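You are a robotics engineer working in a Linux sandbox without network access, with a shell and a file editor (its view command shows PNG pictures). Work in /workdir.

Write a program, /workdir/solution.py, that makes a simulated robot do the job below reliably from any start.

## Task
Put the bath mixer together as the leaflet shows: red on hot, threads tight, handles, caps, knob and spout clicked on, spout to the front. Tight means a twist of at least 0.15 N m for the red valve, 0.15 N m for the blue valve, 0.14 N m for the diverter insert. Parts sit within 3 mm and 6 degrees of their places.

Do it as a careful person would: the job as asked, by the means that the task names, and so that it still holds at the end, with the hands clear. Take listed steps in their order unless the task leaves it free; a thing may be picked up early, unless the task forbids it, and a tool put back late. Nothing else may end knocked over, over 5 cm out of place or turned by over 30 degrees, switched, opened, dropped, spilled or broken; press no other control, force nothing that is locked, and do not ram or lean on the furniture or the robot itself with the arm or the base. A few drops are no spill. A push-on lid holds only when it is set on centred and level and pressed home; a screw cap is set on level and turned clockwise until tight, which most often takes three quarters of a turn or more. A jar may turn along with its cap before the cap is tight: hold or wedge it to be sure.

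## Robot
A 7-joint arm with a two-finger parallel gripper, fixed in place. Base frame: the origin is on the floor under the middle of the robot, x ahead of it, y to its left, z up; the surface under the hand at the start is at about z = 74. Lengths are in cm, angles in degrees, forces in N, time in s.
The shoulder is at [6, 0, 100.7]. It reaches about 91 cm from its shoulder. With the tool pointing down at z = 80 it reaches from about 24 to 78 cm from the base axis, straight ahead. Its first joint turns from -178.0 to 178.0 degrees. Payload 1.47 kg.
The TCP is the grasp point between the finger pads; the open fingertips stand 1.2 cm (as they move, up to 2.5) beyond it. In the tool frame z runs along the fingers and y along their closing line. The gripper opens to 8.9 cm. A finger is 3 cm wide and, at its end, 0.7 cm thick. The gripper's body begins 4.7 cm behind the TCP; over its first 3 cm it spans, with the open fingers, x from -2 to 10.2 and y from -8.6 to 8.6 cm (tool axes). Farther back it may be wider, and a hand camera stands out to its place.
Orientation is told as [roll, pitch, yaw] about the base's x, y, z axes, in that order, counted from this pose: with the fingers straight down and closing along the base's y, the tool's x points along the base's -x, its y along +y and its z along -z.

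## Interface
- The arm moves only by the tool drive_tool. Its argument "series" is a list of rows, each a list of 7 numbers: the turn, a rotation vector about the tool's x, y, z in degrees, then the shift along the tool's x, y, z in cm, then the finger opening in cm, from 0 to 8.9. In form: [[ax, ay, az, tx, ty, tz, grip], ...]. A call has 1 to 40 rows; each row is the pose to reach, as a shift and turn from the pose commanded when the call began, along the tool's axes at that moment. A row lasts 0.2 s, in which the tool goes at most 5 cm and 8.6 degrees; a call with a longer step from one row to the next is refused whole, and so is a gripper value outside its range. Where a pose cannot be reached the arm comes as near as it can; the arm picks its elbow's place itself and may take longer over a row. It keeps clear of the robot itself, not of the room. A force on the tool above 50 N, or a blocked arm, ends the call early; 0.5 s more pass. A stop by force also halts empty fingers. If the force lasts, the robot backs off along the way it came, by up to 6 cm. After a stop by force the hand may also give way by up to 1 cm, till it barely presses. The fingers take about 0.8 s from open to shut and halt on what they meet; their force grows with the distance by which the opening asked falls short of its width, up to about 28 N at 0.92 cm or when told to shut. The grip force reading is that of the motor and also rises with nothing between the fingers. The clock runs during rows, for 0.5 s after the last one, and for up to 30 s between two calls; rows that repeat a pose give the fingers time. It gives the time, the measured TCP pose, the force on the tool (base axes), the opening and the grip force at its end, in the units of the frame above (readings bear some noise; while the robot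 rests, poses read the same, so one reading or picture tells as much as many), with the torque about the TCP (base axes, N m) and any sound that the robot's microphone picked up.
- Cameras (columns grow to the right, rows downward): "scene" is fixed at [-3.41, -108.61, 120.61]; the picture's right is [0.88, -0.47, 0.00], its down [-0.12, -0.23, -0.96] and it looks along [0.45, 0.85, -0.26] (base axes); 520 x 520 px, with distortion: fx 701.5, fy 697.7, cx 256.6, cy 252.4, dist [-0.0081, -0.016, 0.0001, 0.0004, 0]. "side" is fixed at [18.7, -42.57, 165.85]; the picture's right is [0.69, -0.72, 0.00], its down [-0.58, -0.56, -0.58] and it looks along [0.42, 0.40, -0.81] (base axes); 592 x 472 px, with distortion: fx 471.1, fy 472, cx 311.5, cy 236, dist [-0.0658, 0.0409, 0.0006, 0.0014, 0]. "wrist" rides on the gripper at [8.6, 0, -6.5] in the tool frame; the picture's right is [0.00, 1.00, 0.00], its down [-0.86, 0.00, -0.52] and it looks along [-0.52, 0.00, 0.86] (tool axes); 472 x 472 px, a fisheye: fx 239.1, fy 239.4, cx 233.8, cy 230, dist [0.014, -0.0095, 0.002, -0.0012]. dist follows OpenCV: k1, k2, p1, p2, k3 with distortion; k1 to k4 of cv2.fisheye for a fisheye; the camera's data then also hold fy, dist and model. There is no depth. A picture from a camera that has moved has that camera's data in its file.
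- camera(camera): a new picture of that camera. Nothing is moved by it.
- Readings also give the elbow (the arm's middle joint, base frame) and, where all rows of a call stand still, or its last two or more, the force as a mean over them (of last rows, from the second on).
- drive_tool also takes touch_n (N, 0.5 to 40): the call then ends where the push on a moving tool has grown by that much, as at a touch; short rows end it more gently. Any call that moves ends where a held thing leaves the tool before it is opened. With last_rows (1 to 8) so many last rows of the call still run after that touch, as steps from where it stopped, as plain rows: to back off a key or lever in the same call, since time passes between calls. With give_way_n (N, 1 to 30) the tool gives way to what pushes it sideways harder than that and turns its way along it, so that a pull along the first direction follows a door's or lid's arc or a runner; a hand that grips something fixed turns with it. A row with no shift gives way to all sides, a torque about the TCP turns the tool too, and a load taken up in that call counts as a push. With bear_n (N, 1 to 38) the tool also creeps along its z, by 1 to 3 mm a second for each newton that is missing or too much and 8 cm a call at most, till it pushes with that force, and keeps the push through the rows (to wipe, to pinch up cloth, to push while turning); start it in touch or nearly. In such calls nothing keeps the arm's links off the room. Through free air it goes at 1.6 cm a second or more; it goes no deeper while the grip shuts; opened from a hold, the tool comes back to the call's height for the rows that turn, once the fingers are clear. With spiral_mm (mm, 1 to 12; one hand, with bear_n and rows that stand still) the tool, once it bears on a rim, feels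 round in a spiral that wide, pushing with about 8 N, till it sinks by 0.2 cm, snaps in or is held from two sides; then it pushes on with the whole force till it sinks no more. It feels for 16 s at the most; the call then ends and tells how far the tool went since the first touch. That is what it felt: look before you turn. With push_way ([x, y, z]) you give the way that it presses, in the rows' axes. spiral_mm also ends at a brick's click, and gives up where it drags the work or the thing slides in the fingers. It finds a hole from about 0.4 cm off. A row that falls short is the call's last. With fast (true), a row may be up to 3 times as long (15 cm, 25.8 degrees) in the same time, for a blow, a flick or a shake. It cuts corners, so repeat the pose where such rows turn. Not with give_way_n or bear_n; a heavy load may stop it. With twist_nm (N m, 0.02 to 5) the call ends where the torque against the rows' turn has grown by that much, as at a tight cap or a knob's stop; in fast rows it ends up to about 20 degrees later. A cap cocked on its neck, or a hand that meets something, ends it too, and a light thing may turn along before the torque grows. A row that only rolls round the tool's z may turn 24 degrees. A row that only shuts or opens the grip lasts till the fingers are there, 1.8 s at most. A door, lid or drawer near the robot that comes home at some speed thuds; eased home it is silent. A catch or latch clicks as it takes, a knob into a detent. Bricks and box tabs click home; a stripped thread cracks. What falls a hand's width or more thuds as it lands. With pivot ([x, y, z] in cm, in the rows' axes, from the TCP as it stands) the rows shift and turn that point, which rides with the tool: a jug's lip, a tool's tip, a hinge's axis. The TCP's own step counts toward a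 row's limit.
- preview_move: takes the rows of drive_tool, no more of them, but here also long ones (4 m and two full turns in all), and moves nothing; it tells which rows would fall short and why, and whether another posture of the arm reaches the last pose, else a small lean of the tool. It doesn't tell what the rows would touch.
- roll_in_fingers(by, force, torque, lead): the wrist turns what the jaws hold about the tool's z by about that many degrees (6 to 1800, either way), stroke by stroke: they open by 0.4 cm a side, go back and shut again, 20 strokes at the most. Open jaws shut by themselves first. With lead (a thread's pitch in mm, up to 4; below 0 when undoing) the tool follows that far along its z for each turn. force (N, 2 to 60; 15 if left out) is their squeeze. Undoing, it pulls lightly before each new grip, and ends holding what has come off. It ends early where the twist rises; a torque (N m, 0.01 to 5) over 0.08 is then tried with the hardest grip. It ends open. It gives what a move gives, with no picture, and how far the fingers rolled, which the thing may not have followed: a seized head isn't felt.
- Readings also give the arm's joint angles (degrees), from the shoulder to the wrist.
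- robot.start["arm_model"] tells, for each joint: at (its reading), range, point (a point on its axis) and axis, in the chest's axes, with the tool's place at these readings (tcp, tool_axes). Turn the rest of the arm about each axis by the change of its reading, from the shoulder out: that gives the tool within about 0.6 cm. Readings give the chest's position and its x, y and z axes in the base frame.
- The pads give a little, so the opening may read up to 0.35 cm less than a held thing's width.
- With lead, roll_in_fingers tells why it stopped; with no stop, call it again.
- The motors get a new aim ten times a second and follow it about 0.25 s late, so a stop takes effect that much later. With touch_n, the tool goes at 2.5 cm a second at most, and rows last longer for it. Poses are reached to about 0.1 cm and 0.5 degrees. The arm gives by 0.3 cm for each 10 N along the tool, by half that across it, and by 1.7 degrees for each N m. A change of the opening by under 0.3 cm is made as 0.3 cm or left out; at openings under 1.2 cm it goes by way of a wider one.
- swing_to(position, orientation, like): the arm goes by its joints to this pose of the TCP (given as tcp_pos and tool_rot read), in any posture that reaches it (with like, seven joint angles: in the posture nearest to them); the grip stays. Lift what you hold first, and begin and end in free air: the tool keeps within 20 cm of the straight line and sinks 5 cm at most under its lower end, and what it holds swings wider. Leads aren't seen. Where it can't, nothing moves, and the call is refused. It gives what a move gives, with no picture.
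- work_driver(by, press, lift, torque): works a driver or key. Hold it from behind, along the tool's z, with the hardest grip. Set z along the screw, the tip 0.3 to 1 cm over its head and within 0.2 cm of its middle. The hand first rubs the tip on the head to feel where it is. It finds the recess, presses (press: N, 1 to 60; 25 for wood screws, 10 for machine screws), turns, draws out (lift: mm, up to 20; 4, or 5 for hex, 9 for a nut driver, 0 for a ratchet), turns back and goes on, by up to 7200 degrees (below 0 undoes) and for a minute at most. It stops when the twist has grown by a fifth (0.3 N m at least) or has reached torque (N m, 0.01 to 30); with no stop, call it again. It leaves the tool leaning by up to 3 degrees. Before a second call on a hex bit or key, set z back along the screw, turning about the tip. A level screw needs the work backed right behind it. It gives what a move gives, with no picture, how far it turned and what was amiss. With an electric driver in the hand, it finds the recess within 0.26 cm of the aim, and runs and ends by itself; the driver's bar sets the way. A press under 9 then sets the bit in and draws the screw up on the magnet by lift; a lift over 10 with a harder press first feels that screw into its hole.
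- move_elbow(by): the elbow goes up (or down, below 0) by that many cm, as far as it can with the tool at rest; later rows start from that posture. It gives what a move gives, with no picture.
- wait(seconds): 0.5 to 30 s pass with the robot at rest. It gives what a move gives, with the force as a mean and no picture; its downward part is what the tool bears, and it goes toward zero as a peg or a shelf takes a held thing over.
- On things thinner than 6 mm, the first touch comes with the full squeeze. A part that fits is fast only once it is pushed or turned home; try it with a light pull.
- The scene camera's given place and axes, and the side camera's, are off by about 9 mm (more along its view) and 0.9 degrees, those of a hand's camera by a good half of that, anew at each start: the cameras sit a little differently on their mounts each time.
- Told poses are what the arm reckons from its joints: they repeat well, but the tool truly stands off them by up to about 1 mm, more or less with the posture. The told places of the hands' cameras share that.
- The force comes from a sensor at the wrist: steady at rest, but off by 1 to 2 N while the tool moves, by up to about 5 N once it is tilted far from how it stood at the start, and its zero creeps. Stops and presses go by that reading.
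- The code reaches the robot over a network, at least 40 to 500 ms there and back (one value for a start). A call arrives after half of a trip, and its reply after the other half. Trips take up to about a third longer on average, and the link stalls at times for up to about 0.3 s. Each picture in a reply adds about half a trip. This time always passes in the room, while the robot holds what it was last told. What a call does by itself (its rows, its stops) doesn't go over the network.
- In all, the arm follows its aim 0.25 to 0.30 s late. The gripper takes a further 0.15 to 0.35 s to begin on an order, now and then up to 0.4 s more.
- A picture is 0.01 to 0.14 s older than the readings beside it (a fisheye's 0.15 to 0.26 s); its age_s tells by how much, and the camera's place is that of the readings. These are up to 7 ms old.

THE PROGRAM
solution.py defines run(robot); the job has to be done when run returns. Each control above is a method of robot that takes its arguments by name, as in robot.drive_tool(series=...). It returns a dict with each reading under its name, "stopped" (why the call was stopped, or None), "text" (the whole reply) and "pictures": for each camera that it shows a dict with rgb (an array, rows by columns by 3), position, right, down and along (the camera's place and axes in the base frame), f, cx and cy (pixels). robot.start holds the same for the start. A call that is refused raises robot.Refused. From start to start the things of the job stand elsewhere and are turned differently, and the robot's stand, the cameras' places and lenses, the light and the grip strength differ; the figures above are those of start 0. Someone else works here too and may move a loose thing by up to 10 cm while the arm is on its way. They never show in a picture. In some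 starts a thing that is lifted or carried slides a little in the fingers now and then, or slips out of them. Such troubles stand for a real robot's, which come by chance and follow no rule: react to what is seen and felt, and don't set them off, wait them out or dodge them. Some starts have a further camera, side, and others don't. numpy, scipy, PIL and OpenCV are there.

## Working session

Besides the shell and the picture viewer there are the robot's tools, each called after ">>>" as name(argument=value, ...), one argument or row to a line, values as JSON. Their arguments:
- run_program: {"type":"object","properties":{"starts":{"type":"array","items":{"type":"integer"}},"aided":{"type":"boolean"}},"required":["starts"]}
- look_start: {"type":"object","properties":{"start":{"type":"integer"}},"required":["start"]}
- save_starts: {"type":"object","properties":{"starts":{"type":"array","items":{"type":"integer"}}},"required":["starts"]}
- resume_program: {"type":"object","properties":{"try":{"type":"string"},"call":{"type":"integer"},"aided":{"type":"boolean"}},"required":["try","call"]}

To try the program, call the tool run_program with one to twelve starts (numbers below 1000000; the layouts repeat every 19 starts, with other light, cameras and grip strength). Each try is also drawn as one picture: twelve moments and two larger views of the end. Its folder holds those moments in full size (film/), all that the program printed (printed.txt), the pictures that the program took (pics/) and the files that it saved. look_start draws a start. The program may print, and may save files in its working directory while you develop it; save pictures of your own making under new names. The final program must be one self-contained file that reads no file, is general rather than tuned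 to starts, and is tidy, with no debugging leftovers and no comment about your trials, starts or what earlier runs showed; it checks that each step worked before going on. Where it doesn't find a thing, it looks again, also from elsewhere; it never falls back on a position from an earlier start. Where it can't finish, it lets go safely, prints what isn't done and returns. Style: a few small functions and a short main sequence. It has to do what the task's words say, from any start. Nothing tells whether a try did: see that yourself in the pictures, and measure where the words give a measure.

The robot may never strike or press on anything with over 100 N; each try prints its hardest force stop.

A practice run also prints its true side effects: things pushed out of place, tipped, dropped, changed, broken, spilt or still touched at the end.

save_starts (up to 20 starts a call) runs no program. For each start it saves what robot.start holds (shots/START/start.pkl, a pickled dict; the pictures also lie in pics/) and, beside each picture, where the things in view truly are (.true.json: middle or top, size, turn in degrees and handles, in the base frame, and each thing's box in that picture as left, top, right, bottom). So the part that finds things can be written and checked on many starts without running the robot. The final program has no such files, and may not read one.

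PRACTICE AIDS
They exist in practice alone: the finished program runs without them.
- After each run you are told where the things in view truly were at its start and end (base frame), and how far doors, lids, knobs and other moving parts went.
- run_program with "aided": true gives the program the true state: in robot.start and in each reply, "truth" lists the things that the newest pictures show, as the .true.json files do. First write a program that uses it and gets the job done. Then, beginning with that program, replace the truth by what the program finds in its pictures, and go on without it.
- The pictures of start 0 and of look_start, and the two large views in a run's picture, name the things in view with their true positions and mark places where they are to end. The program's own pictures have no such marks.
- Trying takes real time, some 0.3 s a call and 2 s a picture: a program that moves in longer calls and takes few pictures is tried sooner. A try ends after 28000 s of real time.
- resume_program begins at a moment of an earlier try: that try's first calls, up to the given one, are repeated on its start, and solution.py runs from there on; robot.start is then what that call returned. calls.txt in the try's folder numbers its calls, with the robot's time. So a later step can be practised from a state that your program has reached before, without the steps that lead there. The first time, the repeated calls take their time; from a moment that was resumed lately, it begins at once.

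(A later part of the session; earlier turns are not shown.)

View /workdir/runs/050_start9509/film.png

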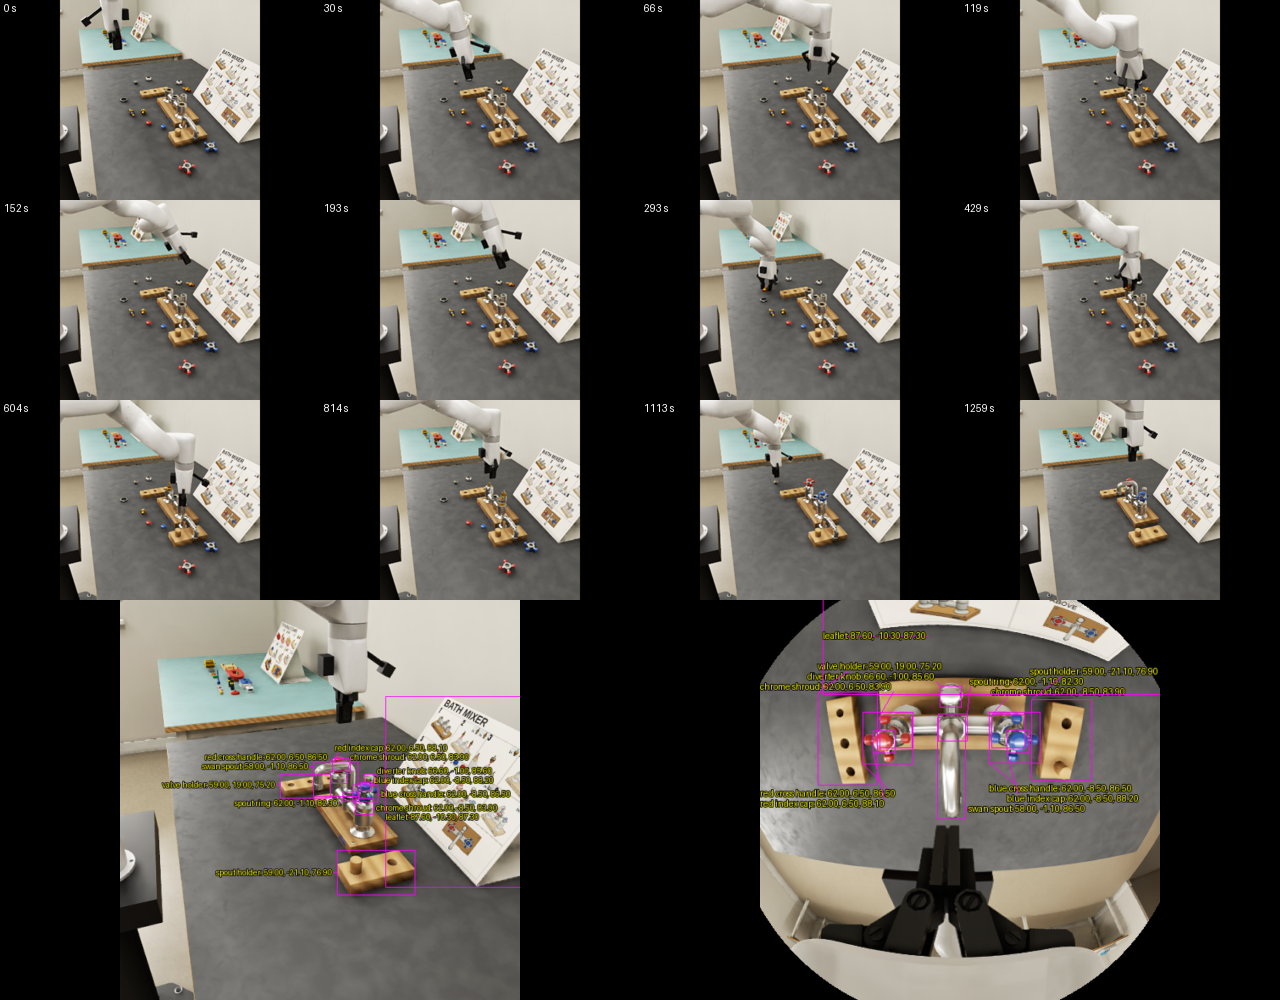

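>>> run_program(
  starts=[9512,9513,9514,9515,9516,9517,9518],
)

```text
start 9512: the program ran to its end; ended at 992 s after 426 calls; force stops 0; side effects: none; picture: runs/051_start9512/film.png
truly, at the start (base frame, cm): chrome shroud middle [40.2, 13.5, 75.1], turned -87.0 degrees; chrome shroud middle [46.0, 21.2, 75.1], turned -57.0 degrees; spout ring middle [42.7, -13.0, 74.5], turned 70.0 degrees; red valve middle [67.6, 31.9, 75.2], turned 153.0 degrees; blue valve middle [48.0, 7.9, 75.2], turned -27.0 degrees; red cross handle middle [46.1, -26.2, 75.3], turned -168.0 degrees; blue cross handle middle [68.3, -29.1, 75.3], turned -84.0 degrees; red index cap middle [51.9, -3.4, 74.8], turned 137.0 degrees; blue index cap middle [51.8, -12.0, 74.8], turned 76.0 degrees; diverter insert middle [74.5, 19.3, 75.2], turned -44.0 degrees; diverter knob middle [46.9, 27.0, 75.2], turned -180.0 degrees; swan spout middle [59.3, -19.8, 78.6], turned 2.0 degrees; spout holder middle [59.0, -21.0, 76.9], turned -90.0 degrees
truly, at the end (base frame, cm): chrome shroud middle [62.1, 6.5, 83.9], turned -87.0 degrees; chrome shroud middle [62.0, -8.5, 83.9], turned -102.0 degrees; spout ring middle [61.9, -1.1, 82.3], turned 116.0 degrees; red valve middle [62.0, 6.5, 83.9], turned 165.0 degrees; blue valve middle [62.0, -8.5, 83.9], turned 155.0 degrees; red cross handle middle [62.0, 6.5, 86.5], turned -90.0 degrees; blue cross handle middle [62.0, -8.5, 86.5], turned -90.0 degrees; red index cap middle [62.0, 6.5, 88.1], turned 61.0 degrees; blue index cap middle [62.0, -8.5, 88.1], turned 166.0 degrees; diverter insert middle [66.6, -1.0, 83.6], turned 121.0 degrees; diverter knob middle [66.6, -1.0, 85.6], turned -180.0 degrees; swan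 spout middle [58.0, -1.0, 86.5], turned -90.0 degrees; spout holder middle [59.0, -21.0, 76.9], turned -90.0 degrees; valve holder middle [59.0, 19.0, 75.2], turned -90.0 degrees; leaflet middle [88.5, -12.2, 87.3], turned -74.0 degrees
The mixer is put together.

start 9513: the program ran to its end; ended at 1020 s after 463 calls; force stops 0; side effects: none; picture: runs/051_start9513/film.png
truly, at the start (base frame, cm): chrome shroud middle [74.8, 28.8, 75.1], turned 47.0 degrees; chrome shroud middle [55.9, 32.9, 75.1], turned -172.0 degrees; spout ring middle [45.2, -0.1, 74.5], turned -143.0 degrees; red valve middle [71.0, -1.1, 75.2], turned 71.0 degrees; blue valve middle [74.4, 18.2, 75.2], turned 98.0 degrees; red cross handle middle [49.2, -17.6, 75.3], turned -80.0 degrees; blue cross handle middle [69.7, -29.7, 75.3], turned 153.0 degrees; red index cap middle [52.8, 8.7, 74.8], turned -30.0 degrees; blue index cap middle [48.6, -9.7, 74.8], turned 77.0 degrees; diverter insert middle [71.2, 9.2, 75.2], turned -76.0 degrees; diverter knob middle [42.7, 36.6, 75.2], turned -70.0 degrees; swan spout middle [67.7, -14.7, 80.5], turned -57.0 degrees; valve holder middle [59.0, 24.0, 75.2], turned -90.0 degrees
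truly, at the end (base frame, cm): chrome shroud middle [62.0, 11.5, 83.9], turned 32.0 degrees; chrome shroud middle [62.0, -3.5, 83.9], turned -171.0 degrees; spout ring middle [62.0, 4.0, 82.3], turned -97.0 degrees; red valve middle [62.0, 11.5, 83.9], turned 150.0 degrees; blue valve middle [62.0, -3.5, 83.9], turned -135.0 degrees; red cross handle middle [62.0, 11.5, 86.5], turned -90.0 degrees; blue cross handle middle [62.0, -3.5, 86.5], turned 89.0 degrees; red index cap middle [62.0, 11.5, 88.1], turned -108.0 degrees; blue index cap middle [62.0, -3.5, 88.1], turned 78.0 degrees; diverter insert middle [66.6, 4.0, 83.6], turned 136.0 degrees; diverter knob middle [66.6, 4.0, 85.6], turned -70.0 degrees; swan spout middle [58.0, 4.1, 86.5], turned -90.0 degrees; spout holder middle [67.8, -14.6, 76.9], turned -57.0 degrees; valve holder middle [59.0, 24.0, 75.2], turned -90.0 degrees; leaflet middle [90.6, 9.4, 87.3], turned -94.0 degrees
The mixer is put together.

start 9514: the program ran to its end; ended at 1443 s after 656 calls; force stops 0; side effects: none; picture: runs/051_start9514/film.png
truly, at the start (base frame, cm): chrome shroud middle [40.6, 10.8, 75.1], turned 7.0 degrees; chrome shroud middle [49.8, 18.4, 75.1], turned 178.0 degrees; spout ring middle [63.1, 50.9, 74.5], turned 125.0 degrees; red valve middle [76.9, 13.4, 75.2], turned -175.0 degrees; blue valve middle [46.3, 2.8, 75.2], turned 79.0 degrees; red cross handle middle [49.7, -17.6, 75.3], turned -56.0 degrees; blue cross handle middle [72.7, -21.9, 75.3], turned -66.0 degrees; red index cap middle [53.3, 5.0, 74.8], turned 32.0 degrees; blue index cap middle [50.3, -4.1, 74.8], turned -140.0 degrees; diverter insert middle [68.9, 38.1, 75.2], turned 119.0 degrees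; diverter knob middle [49.0, 40.7, 75.2], turned 64.0 degrees; swan spout middle [66.6, -10.0, 80.5], turned -85.0 degrees; spout holder middle [66.7, -10.0, 76.9], turned -85.0 degrees
truly, at the end (base frame, cm): chrome shroud middle [61.9, 16.5, 83.9], turned 22.0 degrees; chrome shroud middle [61.9, 1.5, 83.9], turned 148.0 degrees; spout ring middle [62.1, 9.0, 82.3], turned -150.0 degrees; red valve middle [62.0, 16.5, 83.9], turned -178.0 degrees; blue valve middle [62.0, 1.5, 83.9], turned -133.0 degrees; red cross handle middle [62.0, 16.5, 86.5], turned 0.0 degrees; blue cross handle middle [62.0, 1.5, 86.5], turned 1.0 degrees; red index cap middle [62.0, 16.5, 88.2], turned -117.0 degrees; blue index cap middle [62.0, 1.5, 88.1], turned -140.0 degrees; diverter insert middle [66.6, 9.0, 83.6], turned 81.0 degrees; diverter knob middle [66.6, 9.0, 85.6], turned 77.0 degrees; swan spout middle [58.0, 9.1, 86.5], turned -91.0 degrees; spout holder middle [66.7, -10.0, 76.9], turned -85.0 degrees; valve holder middle [59.0, 29.0, 75.2], turned -90.0 degrees; leaflet middle [93.2, 10.5, 87.3], turned -88.0 degrees
insert: it slipped out of the fingers
insert: it is not where it was seen
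spout: it is not home
The mixer is put together.

start 9515: the program ran to its end; ended at 985 s after 456 calls; force stops 0; side effects: none; picture: runs/051_start9515/film.png
truly, at the start (base frame, cm): chrome shroud middle [39.5, 23.1, 75.1], turned -56.0 degrees; chrome shroud middle [52.0, 8.6, 75.1], turned -21.0 degrees; spout ring middle [40.7, 13.5, 74.5], turned -8.0 degrees; red valve middle [52.6, 17.3, 75.2], turned -11.0 degrees; blue valve middle [47.3, 31.0, 75.2], turned -155.0 degrees; red cross handle middle [53.3, -27.7, 75.3], turned -62.0 degrees; blue cross handle middle [67.7, -27.2, 75.3], turned -59.0 degrees; red index cap middle [51.1, 2.8, 74.8], turned -66.0 degrees; blue index cap middle [41.3, -2.5, 74.8], turned -105.0 degrees; diverter insert middle [44.6, 6.8, 75.2], turned -53.0 degrees; diverter knob middle [53.7, 45.9, 75.2], turned -73.0 degrees; swan spout middle [61.6, -14.1, 80.5], turned -90.0 degrees; valve holder middle [59.0, 24.0, 75.2], turned -90.0 degrees
truly, at the end (base frame, cm): chrome shroud middle [62.1, -3.4, 83.9], turned -56.0 degrees; chrome shroud middle [61.9, 11.5, 83.9], turned -52.0 degrees; spout ring middle [62.0, 4.1, 82.3], turned 36.0 degrees; red valve middle [62.0, 11.5, 83.9], turned -165.0 degrees; blue valve middle [62.0, -3.5, 83.9], turned -165.0 degrees; red cross handle middle [62.0, 11.5, 86.5], turned 90.0 degrees; blue cross handle middle [62.0, -3.5, 86.5], turned -90.0 degrees; red index cap middle [62.0, 11.5, 88.1], turned -144.0 degrees; blue index cap middle [62.0, -3.5, 88.2], turned -105.0 degrees; diverter insert middle [66.6, 4.0, 83.6], turned 180.0 degrees; diverter knob middle [66.6, 4.0, 85.6], turned -77.0 degrees; swan spout middle [58.0, 4.1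, 86.5], turned -91.0 degrees; spout holder middle [61.7, -14.1, 76.9], turned -90.0 degrees; valve holder middle [59.0, 24.0, 75.2], turned -90.0 degrees; leaflet middle [87.9, -7.4, 87.3], turned -84.0 degrees
red valve: it is not where it was seen
The mixer is put together.

start 9516: the program ran to its end; ended at 1439 s after 608 calls; force stops 0; side effects: none; picture: runs/051_start9516/film.png
truly, at the start (base frame, cm): chrome shroud middle [76.2, 21.4, 75.1], turned -116.0 degrees; chrome shroud middle [51.2, 14.9, 75.1], turned 0.0 degrees; spout ring middle [32.2, 17.3, 74.5], turned 109.0 degrees; red valve middle [41.4, 10.4, 75.2], turned -7.0 degrees; blue valve middle [43.4, 40.0, 75.2], turned -39.0 degrees; red cross handle middle [44.3, -11.3, 75.3], turned -108.0 degrees; blue cross handle middle [69.4, -26.8, 75.3], turned -109.0 degrees; red index cap middle [48.9, 5.4, 74.8], turned -107.0 degrees; blue index cap middle [46.2, -1.2, 74.8], turned -3.0 degrees; diverter insert middle [72.1, 8.5, 75.2], turned 122.0 degrees; diverter knob middle [66.3, 58.7, 75.2], turned -30.0 degrees; swan spout middle [65.7, -10.5, 80.5], turned -71.0 degrees; valve holder middle [59.0, 29.0, 75.2], turned -90.0 degrees
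truly, at the end (base frame, cm): chrome shroud middle [62.0, 1.5, 83.9], turned -159.0 degrees; chrome shroud middle [62.0, 16.5, 83.9], turned -32.0 degrees; spout ring middle [62.1, 9.0, 82.3], turned 150.0 degrees; red valve middle [62.0, 16.5, 83.9], turned -165.0 degrees; blue valve middle [62.0, 1.5, 83.9], turned 163.0 degrees; red cross handle middle [62.0, 16.5, 86.5], turned -90.0 degrees; blue cross handle middle [62.0, 1.5, 86.5], turned -89.0 degrees; red index cap middle [62.0, 16.5, 88.1], turned -113.0 degrees; blue index cap middle [62.0, 1.5, 88.1], turned -3.0 degrees; diverter insert middle [66.6, 9.0, 83.6], turned 178.0 degrees; diverter knob middle [66.6, 9.0, 85.6], turned -71.0 degrees; swan spout middle [58.0, 9.0, 86.5], turned -89.0 degrees; spout holder middle [65.5, -10.3, 76.9], turned -71.0 degrees; valve holder middle [59.0, 29.0, 75.2], turned -90.0 degrees; leaflet middle [93.0, 9.3, 87.3], turned -85.0 degrees
blue shroud: it slipped out of the fingers
red cap: it is not where it was seen
spout: it slipped out of the fingers
The mixer is put together.

start 9517: the program ran to its end; ended at 1092 s after 448 calls; force stops 0; side effects: none; picture: runs/051_start9517/film.png
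truly, at the start (base frame, cm): chrome shroud middle [44.6, 16.2, 75.1], turned -144.0 degrees; chrome shroud middle [55.0, 31.3, 75.1], turned 3.0 degrees; spout ring middle [81.0, 18.4, 74.5], turned -48.0 degrees; red valve middle [51.2, 4.1, 75.2], turned -9.0 degrees; blue valve middle [63.5, 28.3, 75.2], turned 150.0 degrees; red cross handle middle [52.6, -35.4, 75.3], turned -15.0 degrees; blue cross handle middle [67.3, -27.6, 75.3], turned -37.0 degrees; red index cap middle [50.5, -2.6, 74.8], turned -84.0 degrees; blue index cap middle [53.6, -13.7, 74.8], turned -92.0 degrees; diverter insert middle [71.8, -1.5, 75.2], turned 75.0 degrees; diverter knob middle [69.4, 28.8, 75.2], turned -88.0 degrees; swan spout middle [64.0, -18.5, 80.5], turned -89.0 degrees; spout holder middle [64.2, -18.5, 76.9], turned -89.0 degrees
truly, at the end (base frame, cm): chrome shroud middle [62.0, 6.5, 83.9], turned -144.0 degrees; chrome shroud middle [62.0, -8.5, 83.9], turned -11.0 degrees; spout ring middle [62.0, -1.0, 82.3], turned 159.0 degrees; red valve middle [62.0, 6.5, 83.9], turned 166.0 degrees; blue valve middle [62.0, -8.5, 83.9], turned 167.0 degrees; red cross handle middle [62.0, 6.5, 86.5], turned 0.0 degrees; blue cross handle middle [62.0, -8.5, 86.5], turned 0.0 degrees; red index cap middle [62.0, 6.5, 88.1], turned -126.0 degrees; blue index cap middle [62.0, -8.5, 88.1], turned 59.0 degrees; diverter insert middle [66.6, -1.0, 83.6], turned 153.0 degrees; diverter knob middle [66.6, -1.0, 85.6], turned -89.0 degrees; swan spout middle [58.0, -1.0, 86.5], turned -90.0 degrees; spout holder middle [64.2, -18.5, 76.9], turned -89.0 degrees; valve holder middle [59.0, 19.0, 75.2], turned -90.0 degrees; leaflet middle [91.0, -10.3, 87.3], turned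 -74.0 degrees
The mixer is put together.

start 9518: the program ran to its end; ended at 802 s after 375 calls; force stops 0; side effects: none; picture: runs/051_start9518/film.png
truly, at the start (base frame, cm): chrome shroud middle [46.4, 12.2, 75.1], turned -149.0 degrees; chrome shroud middle [65.5, 36.8, 75.1], turned -113.0 degrees; spout ring middle [77.8, 8.8, 74.5], turned 147.0 degrees; red valve middle [44.4, 33.3, 75.2], turned -127.0 degrees; blue valve middle [38.4, 13.7, 75.2], turned -16.0 degrees; red cross handle middle [47.5, -20.3, 75.3], turned -116.0 degrees; blue cross handle middle [69.8, -19.6, 75.3], turned 9.0 degrees; red index cap middle [53.3, 12.6, 74.8], turned -101.0 degrees; blue index cap middle [48.6, -2.8, 74.8], turned -121.0 degrees; diverter insert middle [44.9, 45.2, 75.2], turned -11.0 degrees; diverter knob middle [56.3, 36.4, 75.2], turned 123.0 degrees; swan spout middle [58.3, -9.7, 80.5], turned -88.0 degrees; spout holder middle [58.5, -9.7, 76.9], turned -88.0 degrees
truly, at the end (base frame, cm): chrome shroud middle [46.4, 12.2, 75.1], turned -149.0 degrees; chrome shroud middle [65.5, 36.8, 75.1], turned -113.0 degrees; spout ring middle [77.8, 8.8, 74.5], turned 147.0 degrees; red valve middle [62.0, 16.5, 83.9], turned -167.0 degrees; blue valve middle [38.4, 13.7, 75.2], turned -16.0 degrees; red cross handle middle [47.5, -20.3, 75.3], turned -116.0 degrees; blue cross handle middle [69.8, -19.6, 75.3], turned 9.0 degrees; red index cap middle [53.3, 12.6, 74.8], turned -101.0 degrees; blue index cap middle [48.6, -2.8, 74.8], turned -121.0 degrees; diverter insert middle [44.9, 45.2, 75.2], turned -11.0 degrees; diverter knob middle [56.3, 36.4, 75.2], turned 123.0 degrees; swan spout middle [58.3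, -9.7, 80.5], turned -88.0 degrees; valve holder middle [59.0, 29.0, 75.2], turned -90.0 degrees; leaflet middle [93.6, 20.3, 87.3], turned -90.0 degrees; spout holder middle [58.5, -9.7, 76.9], turned -88.0 degrees
red valve: it is not home
red valve: it is not home
red valve: it is not home
red valve: it is not home
red valve: it is not home
red valve: it is not home
Not done: red valve, blue valve, insert, red shroud, blue shroud, red handle, blue handle, red cap, blue cap, ring, knob, spout
```

```bash
cd /workdir; sed -n 1,140p runs/051_start9518/calls.txt | cut -c1-260
```

```text
1 1.1 s drive_tool
2 9.5 s drive_tool
3 10.7 s wait
4 10.8 s camera
5 13.1 s swing_to
6 14.3 s wait
7 14.4 s camera
8 16.5 s swing_to
9 17.6 s wait
10 17.8 s camera
11 20.0 s swing_to
12 21.2 s wait
13 21.4 s camera
14 23.8 s swing_to
15 24.9 s wait
16 25.1 s camera
17 26.8 s swing_to
18 28.0 s wait
19 28.1 s camera
20 30.3 s swing_to
21 31.5 s wait
22 31.6 s camera
23 33.5 s swing_to
24 34.6 s wait
25 34.8 s camera
26 36.8 s swing_to
27 37.9 s wait
28 38.1 s camera
29 44.7 s drive_tool
30 47.2 s swing_to
31 48.3 s wait
32 48.5 s camera
33 50.5 s swing_to
34 51.6 s wait
35 51.8 s camera
36 54.3 s swing_to
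37 55.5 s wait
38 55.7 s camera
39 57.4 s swing_to
40 59.2 s swing_to
41 60.3 s wait
42 60.5 s camera
43 62.2 s swing_to
44 63.8 s swing_to
45 65.0 s wait
46 65.2 s camera
47 67.7 s swing_to
48 68.9 s wait
49 69.1 s camera
50 71.0 s swing_to
51 72.2 s wait
52 72.4 s camera
53 104.4 s drive_tool
54 107.2 s swing_to
55 107.4 s camera
56 108.7 s drive_tool
57 111.0 s drive_tool
58 111.1 s camera
59 113.0 s drive_tool
60 114.5 s drive_tool
61 116.5 s drive_tool
62 118.4 s swing_to
63 120.2 s swing_to
64 122.1 s swing_to
65 123.4 s drive_tool
66 125.3 s drive_tool
67 126.5 s drive_tool
68 129.2 s drive_tool
69 130.3 s drive_tool
70 131.8 s drive_tool
71 133.4 s drive_tool
72 134.9 s drive_tool
73 136.4 s drive_tool
74 138.6 s swing_to
75 140.8 s swing_to
76 142.1 s drive_tool
77 144.6 s drive_tool
78 210.2 s roll_in_fingers
79 256.4 s roll_in_fingers
80 258.0 s drive_tool
81 259.8 s drive_tool
82 261.7 s drive_tool
83 262.9 s drive_tool
84 264.2 s swing_to
85 265.3 s drive_tool
86 267.3 s drive_tool
87 268.4 s drive_tool
88 270.1 s drive_tool
89 271.6 s drive_tool
90 273.1 s drive_tool
91 275.1 s drive_tool
92 276.8 s swing_to
93 278.7 s swing_to
94 279.8 s wait
95 280.0 s camera
96 282.0 s swing_to
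97 283.2 s wait
98 283.4 s camera
99 285.3 s swing_to
100 286.4 s wait
101 286.6 s camera
102 288.9 s swing_to
103 290.0 s wait
104 290.2 s camera
105 292.0 s swing_to
106 293.1 s wait
107 293.3 s camera
108 295.9 s swing_to
109 297.1 s wait
110 297.2 s camera
111 299.5 s swing_to
112 300.6 s wait
113 300.8 s camera
114 302.9 s swing_to
115 304.0 s wait
116 304.2 s camera
117 310.9 s drive_tool
118 312.1 s wait
119 312.2 s camera
120 321.9 s drive_tool
121 324.0 s swing_to
122 326.5 s swing_to
123 327.7 s wait
124 327.9 s camera
125 331.1 s swing_to
126 332.2 s wait
127 332.4 s camera
128 335.6 s swing_to
129 336.8 s wait
130 336.9 s camera
131 339.3 s swing_to
132 340.5 s wait
133 340.6 s camera
134 344.8 s drive_tool
135 348.5 s swing_to
136 351.0 s drive_tool
137 364.2 s roll_in_fingers
138 365.9 s drive_tool
139 367.6 s drive_tool
140 369.4 s drive_tool
```

```bash
cd /workdir; cat src/p6_job.py
```

```text
# ---------------------------------------------------------------- the job

STEPS = ['red valve', 'blue valve', 'insert', 'red shroud', 'blue shroud', 'red handle', 'blue handle',
         'red cap', 'blue cap', 'ring', 'knob', 'spout']
# Where the hand goes to look: (x, y, yaw, lean) over the table, and (yaw, lean) around a thing.
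LOOKOUTS = [(34, -14, -20, 20), (44, -34, 10, 25), (67, -33, -15, 25), (72, -11, 20, 30), (50, 0, -25, 15),
            (72, 11, -20, 30), (66, 33, 15, 25), (44, 34, -10, 25), (34, 14, 20, 20)]
ROUND_MIXER = [(130, -15), (100, 35), (50, 0), (0, 40), (-50, 0), (-100, 35), (-130, -15)]
ROUND_PART = [(120, 0), (40, 15), (-40, 15), (-120, 0)]
PRESS = {'thread': (0, 0), 'loose': (6, 0), 'click': (47, 6)}       # the most force, and how often to rock under it


def settled(name, pose):
    """Whether a part lies in one of the ways in which it rests on level ground."""
    return min(abs(tilt_of(pose) - tilt) for tilt in THINGS[name].tilts) < 0.5


class Scene:
    """What is known about the table, and the ways to learn more."""

    def __init__(self, arm):
        self.arm, self.known, self.fixed, self.mount, self.hot = arm, {}, ['mixer'], np.eye(4), 1

    def others(self, name):
        return {other: pose for other, pose in self.known.items() if other != name}

    def cloud(self, without=None):
        return cloud_of(self.others(without))

    def beside_seat(self, name):
        """The cloud without a part and without what it sits on."""
        cloud = self.cloud(name)
        return cloud[np.linalg.norm((cloud - self.seat(name)[:3, 3])[:, :2], axis=1) > 2.8]

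    def seat(self, name, height=0):
        seat = THINGS[name].seat
        return self.known['mixer'] @ frame(seat[:3, 3] * [1, self.hot, 1] + height * Z, seat[:3, :3])

    def seated(self, name):
        thing, pose, seat = THINGS[name], self.known[name], self.seat(name, THINGS[name].start / 2)
        askew = abs(wrap(bearing(pose[:3, 0]) - bearing(seat[:3, 0]), thing.repeat or 1))
        return apart(pose, seat) < 0.8 and tilt_of(pose) < 7 and askew < 8

    def fixtures(self, name):
        holder = [self.known['spout holder'] @ HOLDER_SEAT] if name == 'spout' and 'spout holder' in self.known else []
        return holder + [self.seat(name, THINGS[name].start / 2)]

    def look_from(self, goals):
        """Pictures from those of the tool poses that the hand can get to."""
        views, cloud = [], self.cloud()
        self.arm.jaws(8.9)
        for goal in goals:
            if clearance(goal, hand_boxes(8.9), cloud) > 2:
                with suppress(NoWay):
                    travel(self.arm, goal, cloud)
                    self.arm.note(self.arm.robot.wait(seconds=0.5))
                    views.append(self.arm.view())
        return views

    def tour(self, misses):
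        """Pictures of the whole table, from elsewhere after each miss."""
        order, side = LOOKOUTS[::-1] if self.arm.pose[1, 3] > 0 else LOOKOUTS, wrap(misses, 3)
        return self.look_from([frame((x, y + 4 * side, 97)) @ pointing(outward(x * X + y * Y) + yaw + 15 * side, lean)
                               for x, y, yaw, lean in order])

    def look_at(self, point, angles, distance):
        """Pictures of a point from all round, from farther off where there is no room."""
        goals, cloud = [], self.cloud()
        for yaw, lean in angles[::1 if self.arm.joints[6] < 0 else -1]:
            tools = [frame(point) @ pointing(outward(point) + yaw, lean + more) @ frame(-CAMERA - far * SIGHT)
                     for far in distance + np.arange(0, 13, 4) for more in (0, 15, -15)]
            goals += [tool for tool in tools if clearance(tool, hand_boxes(8.9), cloud) > 2.5
                      and self.arm.posture(tool) is not None][:1]
        return self.look_from(goals)

    def mixer_in(self, views):
        """Calibrates the camera on the views. Returns the mixer's pose, which only fits if that went well."""
        self.mount = calibrate(views)
        score, pose = find([view.develop(self.mount) for view in views], 'mixer', {})
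        if DEBUG: DEBUG.say('mixer', round(score, 2), pose[:3, 3], 'mount', self.mount[:3, 3], turn_vector(self.mount[:3, :3]), len(views))
        if score < 0.6:
            raise Setback('it was not found')
        return pose

    def get_bearings(self, misses):
        """Finds the mixer, its hot side and all that lies around it."""
        views = self.tour(misses)
        self.known = find_all(views, {'mixer': self.mixer_in(views)}, {}, ['mixer', 'leaflet'])
        close = self.look_at(placed(self.known['mixer'], 6 * Z), ROUND_MIXER, 25)
        views += close
        mixer = fit(close, SHAPES['mixer'], self.mixer_in(views), [.3, .3, 0, 0, 0, 1])[1]
        self.hot, self.known = hot_side(views, mixer), find_all(views, {'mixer': mixer}, {})

    def inspect(self, name, pose):
        """Looks closely at a part that seems to be at the pose. Returns (score, pose)."""
        self.known[name] = pose
        views = self.look_at(placed(pose, SHAPES[name].middle), ROUND_PART, 21 if name == 'spout' else 17)
        del self.known[name]
        for view in views:
            view.develop(self.mount).shade(self.known)
        return examine(views, name, pose, self.known, self.fixtures(name)) if views else (0, pose)

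    def locate(self, name, misses):
        """Looks the whole table over again and then takes a close look at the likeliest places of a part."""
        views, last = [view.develop(self.mount) for view in self.tour(misses)], self.known.get(name)
        self.known = find_all(views, {fixed: self.known[fixed] for fixed in self.fixed}, self.others(name))
        poses = [pose for pose in (last, self.known.pop(name, None)) if pose is not None]
        guesses = [fit(views, SHAPES[name], pose, LOOSE / 4) for pose in poses]
        for view in views:
            view.shade(self.known)
        guesses += suspects(views, name, self.known) + in_fixtures(views, THINGS[name], self.fixtures(name))
        found = [(0, None)]
        for _, pose in best_of(guesses, 3):
            if DEBUG: DEBUG.found(name, _, pose, 'guess')
            if max(score for score, _ in found) < 0.6:
                found.append(self.inspect(name, pose))
        self.accept(name, *max(found, key=lambda fitted: fitted[0]))

    def accept(self, name, score, pose):
        if score < 0.35:
            raise Setback('it was not found')
        self.known[name] = pose

    def spot(self, name, slack=0):
        """Corrects a part's pose by a picture from where the hand is, if it is off by more than the slack."""
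        view, thing, before = self.arm.view().develop(self.mount), THINGS[name], self.known[name]
        swing = 3 * (thing.repeat > 0 or before[2, 2] ** 2 < 0.9)
        score, pose = fit([view], thing.shape, before, [.25, .25, 0, 0, 0, swing])
        if DEBUG: DEBUG.spotted(name, score, pose, before)
        moved = np.linalg.norm(placed(pose - before, thing.shape.middle))
        if score < 0.25 or moved > 0.8:
            raise Setback('it is not where it was seen')
        if moved > slack:
            self.known[name] = pose


class Job:
    """Takes the parts, brings them to their seats and makes them fast."""

    def __init__(self, robot):
        self.arm = Arm(robot)
        self.scene = Scene(self.arm)
        self.load, self.origin, self.missed = [], None, {name: [] for name in STEPS}

    def move(self, goal):
        travel(self.arm, goal, self.scene.cloud(), self.load if self.arm.held else [])

    def ways(self, name, holds, low=-99, doubt=0):
        """Ways to take a part; each grip that has missed it makes those like it cost more."""
        return [(cost + 6 * sum(abs(grip - miss)[:3, :3].max() < .3 for miss in self.missed[name]), hold, pose, grip)
                for cost, hold, pose, grip in grips(THINGS[name], self.scene.known[name], holds, low, doubt)]

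    def way_on(self, name):
        """The best plan for taking a part straight to its seat."""
        thing, scene = THINGS[name], self.scene
        goals = [(0, scene.seat(name, thing.start) @ spun(angle)) for angle in range(0, 360, thing.repeat or 15)]
        ways = self.ways(name, thing.holds, thing.low)
        return plan(self.arm, thing.shape, ways, goals, scene.cloud(name), scene.beside_seat(name))

    def way_aside(self, name):
        """The best plan for laying a part down again where and how it is easier to take."""
        thing, cloud, pose = THINGS[name], self.scene.cloud(name), self.scene.known[name]
        goals = ways_to_lie(name, pose, roomy_spot(cloud, pose[:3, 3]))
        ways = self.ways(name, thing.holds) + self.ways(name, thing.grabs, doubt=3)
        way = plan(self.arm, thing.shape, ways, goals, cloud, cloud)
        if way.cost > 9 and name != 'spout':
            way = plan(self.arm, thing.shape, ways + self.ways(name, pinches(thing), doubt=5), goals, cloud, cloud)
        return way

    def pick(self, name, way, slack=0):
        """Takes a part, whose width may be off by the slack. Returns its pose in the tool's frame."""
        arm, known = self.arm, self.scene.known
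        known[name] = way.pose
        if DEBUG: DEBUG.plan('plan', way.cost, way.pose @ way.grip, way.opening, way.goal @ way.grip)
        arm.jaws(way.opening)
        self.move(backed(way.pose @ way.grip, 5))
        self.scene.spot(name)
        arm.go(backed(known[name] @ way.grip, 3.5))
        if not arm.feel(known[name] @ way.grip):
            raise Setback('something is in the way of the fingers')
        self.scene.spot(name, 0.4)
        arm.jaws(0)
        if abs(arm.opening - way.hold.width) > 0.4 + slack:
            self.missed[name].append(way.grip)
            arm.jaws(way.opening)
            raise Setback('the fingers did not get it')
        arm.held, arm.snaps, self.origin = arm.opening, 0, arm.pose
        shift = np.linalg.inv(arm.pose)[:3, :3] @ (known.pop(name) @ way.grip - arm.pose)[:3, 3]
        carried = shifted(np.linalg.inv(way.grip), shift * [1, 0, 1])
        if DEBUG: DEBUG.hold(name, carried, 'gripped')
        cloud = placed(carried, SHAPES[name].cloud)
        self.load = [(cloud.min(0), cloud.max(0))]
        arm.rise(4)
        return carried

    def seen_in_hand(self, name, carried, hold):
        """How a tube truly hangs in the fingers."""
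        view, pose = self.arm.view().develop(self.scene.mount), self.arm.pose @ carried
        score, pose = fit([view], SHAPES[name], pose, [.15, 0, .3, 0, 3, 3], axes=pose @ hold.pose)
        if DEBUG: DEBUG.spotted(name, score, pose, self.arm.pose @ carried)
        if score < 0.25:
            raise Setback('it has turned in the fingers')
        return np.linalg.inv(self.arm.pose) @ pose

    def let_go(self):
        self.arm.jaws(self.arm.opening + RELEASE)
        self.arm.go(backed(self.arm.pose, 4.5), step=1.5)

    def put_down(self, tool):
        self.move(shifted(tool, 4 * Z))
        self.arm.feel(shifted(tool, -0.8 * Z))
        self.let_go()

    def set_on(self, name, way):
        """Takes a part, fits it into its seat and lets go."""
        arm, thing, carried = self.arm, THINGS[name], self.pick(name, way)
        depth = thing.entry - thing.start
        over = shifted(way.goal, (depth + 1.5) * Z)
        self.move(over @ np.linalg.inv(carried))
        if DEBUG: DEBUG.hold(name, carried, 'above')
        if abs(arm.opening - arm.held) > 0.2:
            raise Setback('it has turned in the fingers')
        if name == 'spout':
            carried = self.seen_in_hand(name, carried, way.hold)
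            arm.go(over @ np.linalg.inv(carried))
        tool = way.goal @ np.linalg.inv(carried)
        missed = arm.feel(shifted(tool, -0.9 * Z))
        if DEBUG: DEBUG.hold(name, carried, 'touched', way.goal)
        if arm.pose[2, 3] > tool[2, 3] + np.clip(depth / 2, 0.25, 0.7):
            arm.drive(np.zeros((3, 6)), bear_n=12, spiral_mm=4, push_way=(-arm.pose[2, :3]).tolist())
            missed = arm.feel(shifted(arm.pose, ((tool - arm.pose)[2, 3] - 0.9) * Z))
            if DEBUG: DEBUG.hold(name, carried, 'spiralled', way.goal)
        if missed or arm.pose[2, 3] > tool[2, 3] + 0.85:
            raise Setback('it would not go on')
        self.let_go()
        self.scene.known[name] = way.goal

    def lay_aside(self, name, way):
        """Moves a part to another place on the table and looks at how it has come to rest."""
        if way.grip is None:
            raise Setback('the hand cannot get at it')
        self.put_down(way.goal @ np.linalg.inv(self.pick(name, way, way.hold.width / 6)))
        self.scene.accept(name, *self.scene.inspect(name, way.goal))

    def effort(self, name, known):
        """The cost of taking a part at all if things stood as given."""
        now, self.scene.known = self.scene.known, known
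        cost = self.way_on(name).cost
        cost = cost if cost < 12 else self.way_aside(name).cost
        self.scene.known = now
        return cost

    def make_room(self, name):
        """Moves a part away from the mixer if the parts that go on before it would hem it in."""
        known = self.scene.known
        later = {**known, **{other: self.scene.seat(other) for other in STEPS[:STEPS.index(name)]}}
        if name in known and apart(known[name], known['mixer']) < 18 and self.effort(name, later) > 12:
            self.lay_aside(name, self.way_aside(name))

    def obstacle(self, name):
        """The loose part that keeps the hand from this one."""
        known = self.scene.known
        loose = [other for other in STEPS if other in known and other not in (name, *self.scene.fixed)]
        near = sorted(loose, key=lambda other: apart(known[other], known[name]))
        return next((other for other in near[:2] if self.effort(name, self.scene.others(other)) < np.inf), name)

    def dislodge(self, name):
        """Pushes a part that the fingers cannot get around into the open, or clears away what hems it in."""
        arm, pose = self.arm, self.scene.known[name]
        push = push_plan(arm, placed(pose, SHAPES[name].cloud[::3]), self.scene.cloud(name))
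        if push is None:
            obstacle = self.obstacle(name)
            return self.lay_aside(obstacle, self.way_aside(obstacle))
        start, shift = push
        if DEBUG: DEBUG.plan('push', 0, start, 0, shifted(start, shift))
        arm.jaws(0)
        self.move(backed(start, 5))
        if not arm.feel(start):
            raise Setback('something is in the way of the fingers')
        arm.feel(shifted(start, shift))
        pose = shifted(pose, (arm.pose - start)[:3, 3] - 0.5 * unit(shift))
        arm.go(backed(shifted(arm.pose, -0.3 * unit(shift)), 5), step=1.5)
        self.scene.accept(name, *self.scene.inspect(name, pose))

    def bring(self, name):
        """Gets a part onto its seat, by way of a better place on the table if need be."""
        known = self.scene.known
        if name not in known:
            raise Setback('it was not found')
        if tilt_of(known[name]) > 1 and abs(tilt_of(known[name]) - THINGS[name].tilts[0]) > 1:
            self.scene.accept(name, *self.scene.inspect(name, known[name]))
        for _ in range(5):
            if self.scene.seated(name):
                return
            way = self.way_on(name)
            direct = way.cost < 26 if name == 'spout' else way.cost < 12 and settled(name, known[name])
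            aside = Plan() if direct else self.way_aside(name)
            if aside.grip is not None:
                self.lay_aside(name, aside)
            elif way.grip is not None:
                return self.set_on(name, way)
            else:
                self.dislodge(name)
        raise Setback('it cannot be taken the right way round')

    def screw(self, name):
        """Rolls a threaded part in from above until the twist has risen to twice what is asked."""
        arm, thing = self.arm, THINGS[name]
        tool = self.scene.seat(name, thing.start + thing.holds[0].pose[2, 3] - .7 + finger_reach(2.6)) @ pointing(0)
        arm.jaws(4.2)
        self.move(shifted(tool, 4 * Z))
        if not arm.feel(tool):
            raise Setback('something is in the way of the fingers')
        for _ in range(4):
            arm.note(arm.robot.roll_in_fingers(by=1800, force=20, torque=0.3, lead=2))
            twist = re.search(r'about (\d+\.\d+) N m', arm.stopped)
            tight = 'torque asked for' in arm.stopped or (twist and float(twist[1]) > 0.2)
            if tight:
                break
        arm.jaws(4.2)
        arm.rise(5)
        if not tight:
            raise Setback('its thread did not come tight')

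    def square(self, name):
        """Turns a part on its seat to the way it should face, by shutting the fingers on it."""
        arm, thing = self.arm, THINGS[name]
        seat, around = self.scene.seat(name, thing.start), self.scene.beside_seat(name)
        way = plan(arm, thing.shape, grips(thing, seat, thing.holds, thing.low), [(0, seat)], around, around)
        if way.grip is not None:
            arm.jaws(way.opening)
            self.move(backed(way.pose @ way.grip, 4))
            if arm.feel(way.pose @ way.grip):
                arm.jaws(0)
                if DEBUG: DEBUG.say('square', arm.opening, arm.force, DEBUG.last['torque'])
            self.let_go()

    def press(self, name):
        """Feels whether a part is at its height, and presses it until it clicks if it is of that kind."""
        arm, thing, cloud = self.arm, THINGS[name], self.scene.cloud(name)
        top = np.array([-2.7 * (name == 'spout'), 0, thing.shape.cloud[:, 2].max() + finger_reach(thing.rim)])
        tools = [frame(placed(self.scene.seat(name), top)) @ pointing(yaw) for yaw in (0, 90, -90, 45, -45)]
        around = cloud[np.linalg.norm((cloud - tools[0][:3, 3])[:, :2], axis=1) > 2.8]
        costs = [awkwardness(arm, tool, thing.rim, around) for tool in tools]
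        force, rocks = PRESS[thing.joint]
        arm.jaws(thing.rim)
        for index in np.argsort(costs)[:np.clip(np.isfinite(costs).sum(), 1, 3)]:
            tool = tools[index]
            self.move(shifted(tool, 2.5 * Z))
            if not arm.feel(shifted(tool, -0.9 * Z)):
                if DEBUG: DEBUG.say('top', round(arm.pose[2, 3] - tool[2, 3], 2), arm.snaps)
                arm.bear_down(force, self.scene.seat(name)[:3, :2] @ -top[:2] / 9.5, rocks)
                if DEBUG: DEBUG.say('press', arm.force, round(arm.pose[2, 3] - tool[2, 3], 2), arm.snaps)
            height = arm.pose[2, 3] - tool[2, 3]
            arm.rise(5.5)
            if DEBUG: DEBUG.true(name)
            if not -0.4 < height < 0.3:
                break
            if arm.snaps or thing.joint != 'click':
                return
        raise Setback('it is not home')

    def fit_part(self, name):
        """One step of the leaflet."""
        if DEBUG: DEBUG.say('=====', name)
        self.bring(name)
        if THINGS[name].joint == 'thread':
            self.screw(name)
        if THINGS[name].repeat:
            self.square(name)
        self.press(name)
        self.scene.known[name] = self.scene.seat(name)
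        self.scene.fixed.append(name)

    def free_hand(self):
        """Lays a held part back where it came from, or failing that right below, and gets the hand up."""
        arm = self.arm
        with suppress(Setback, arm.robot.Refused):
            arm.rise(3)
            if arm.held:
                self.put_down(self.origin)
        with suppress(Setback, arm.robot.Refused):
            if arm.held:
                arm.feel(shifted(arm.pose, -15 * Z))
                self.let_go()
            arm.rise(3)

    @contextmanager
    def guarded(self, subject):
        """Whatever makes the enclosed steps fail, this says so, frees the hand and goes on after them."""
        try:
            yield
        except Exception as reason:
            print(f'{subject}: {reason}')
            if DEBUG: DEBUG.failed(reason)
            self.free_hand()

    def survey(self, tries):
        """Tells whether the mixer could be found."""
        for attempt in range(tries):
            with self.guarded('mixer'):
                self.scene.get_bearings(attempt)
                return True
        return False

    def persist(self, step, name, tries):
        """Does a step on a part, looking for the part anew after each setback. Tells whether it worked."""
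        for attempt in range(tries):
            with self.guarded(name):
                if attempt:
                    self.scene.locate(name, attempt - 1)
                step(name)
                return True
        return False


def run(robot):
    job, left = Job(robot), list(STEPS)
    if DEBUG: DEBUG.job = job
    if job.survey(3):
        for name in left[1:]:
            job.persist(job.make_room, name, 2)
        while left and job.persist(job.fit_part, left[0], 6):
            left.pop(0)
    job.free_hand()
    print('Not done: ' + ', '.join(left) if left else 'The mixer is put together.')
```

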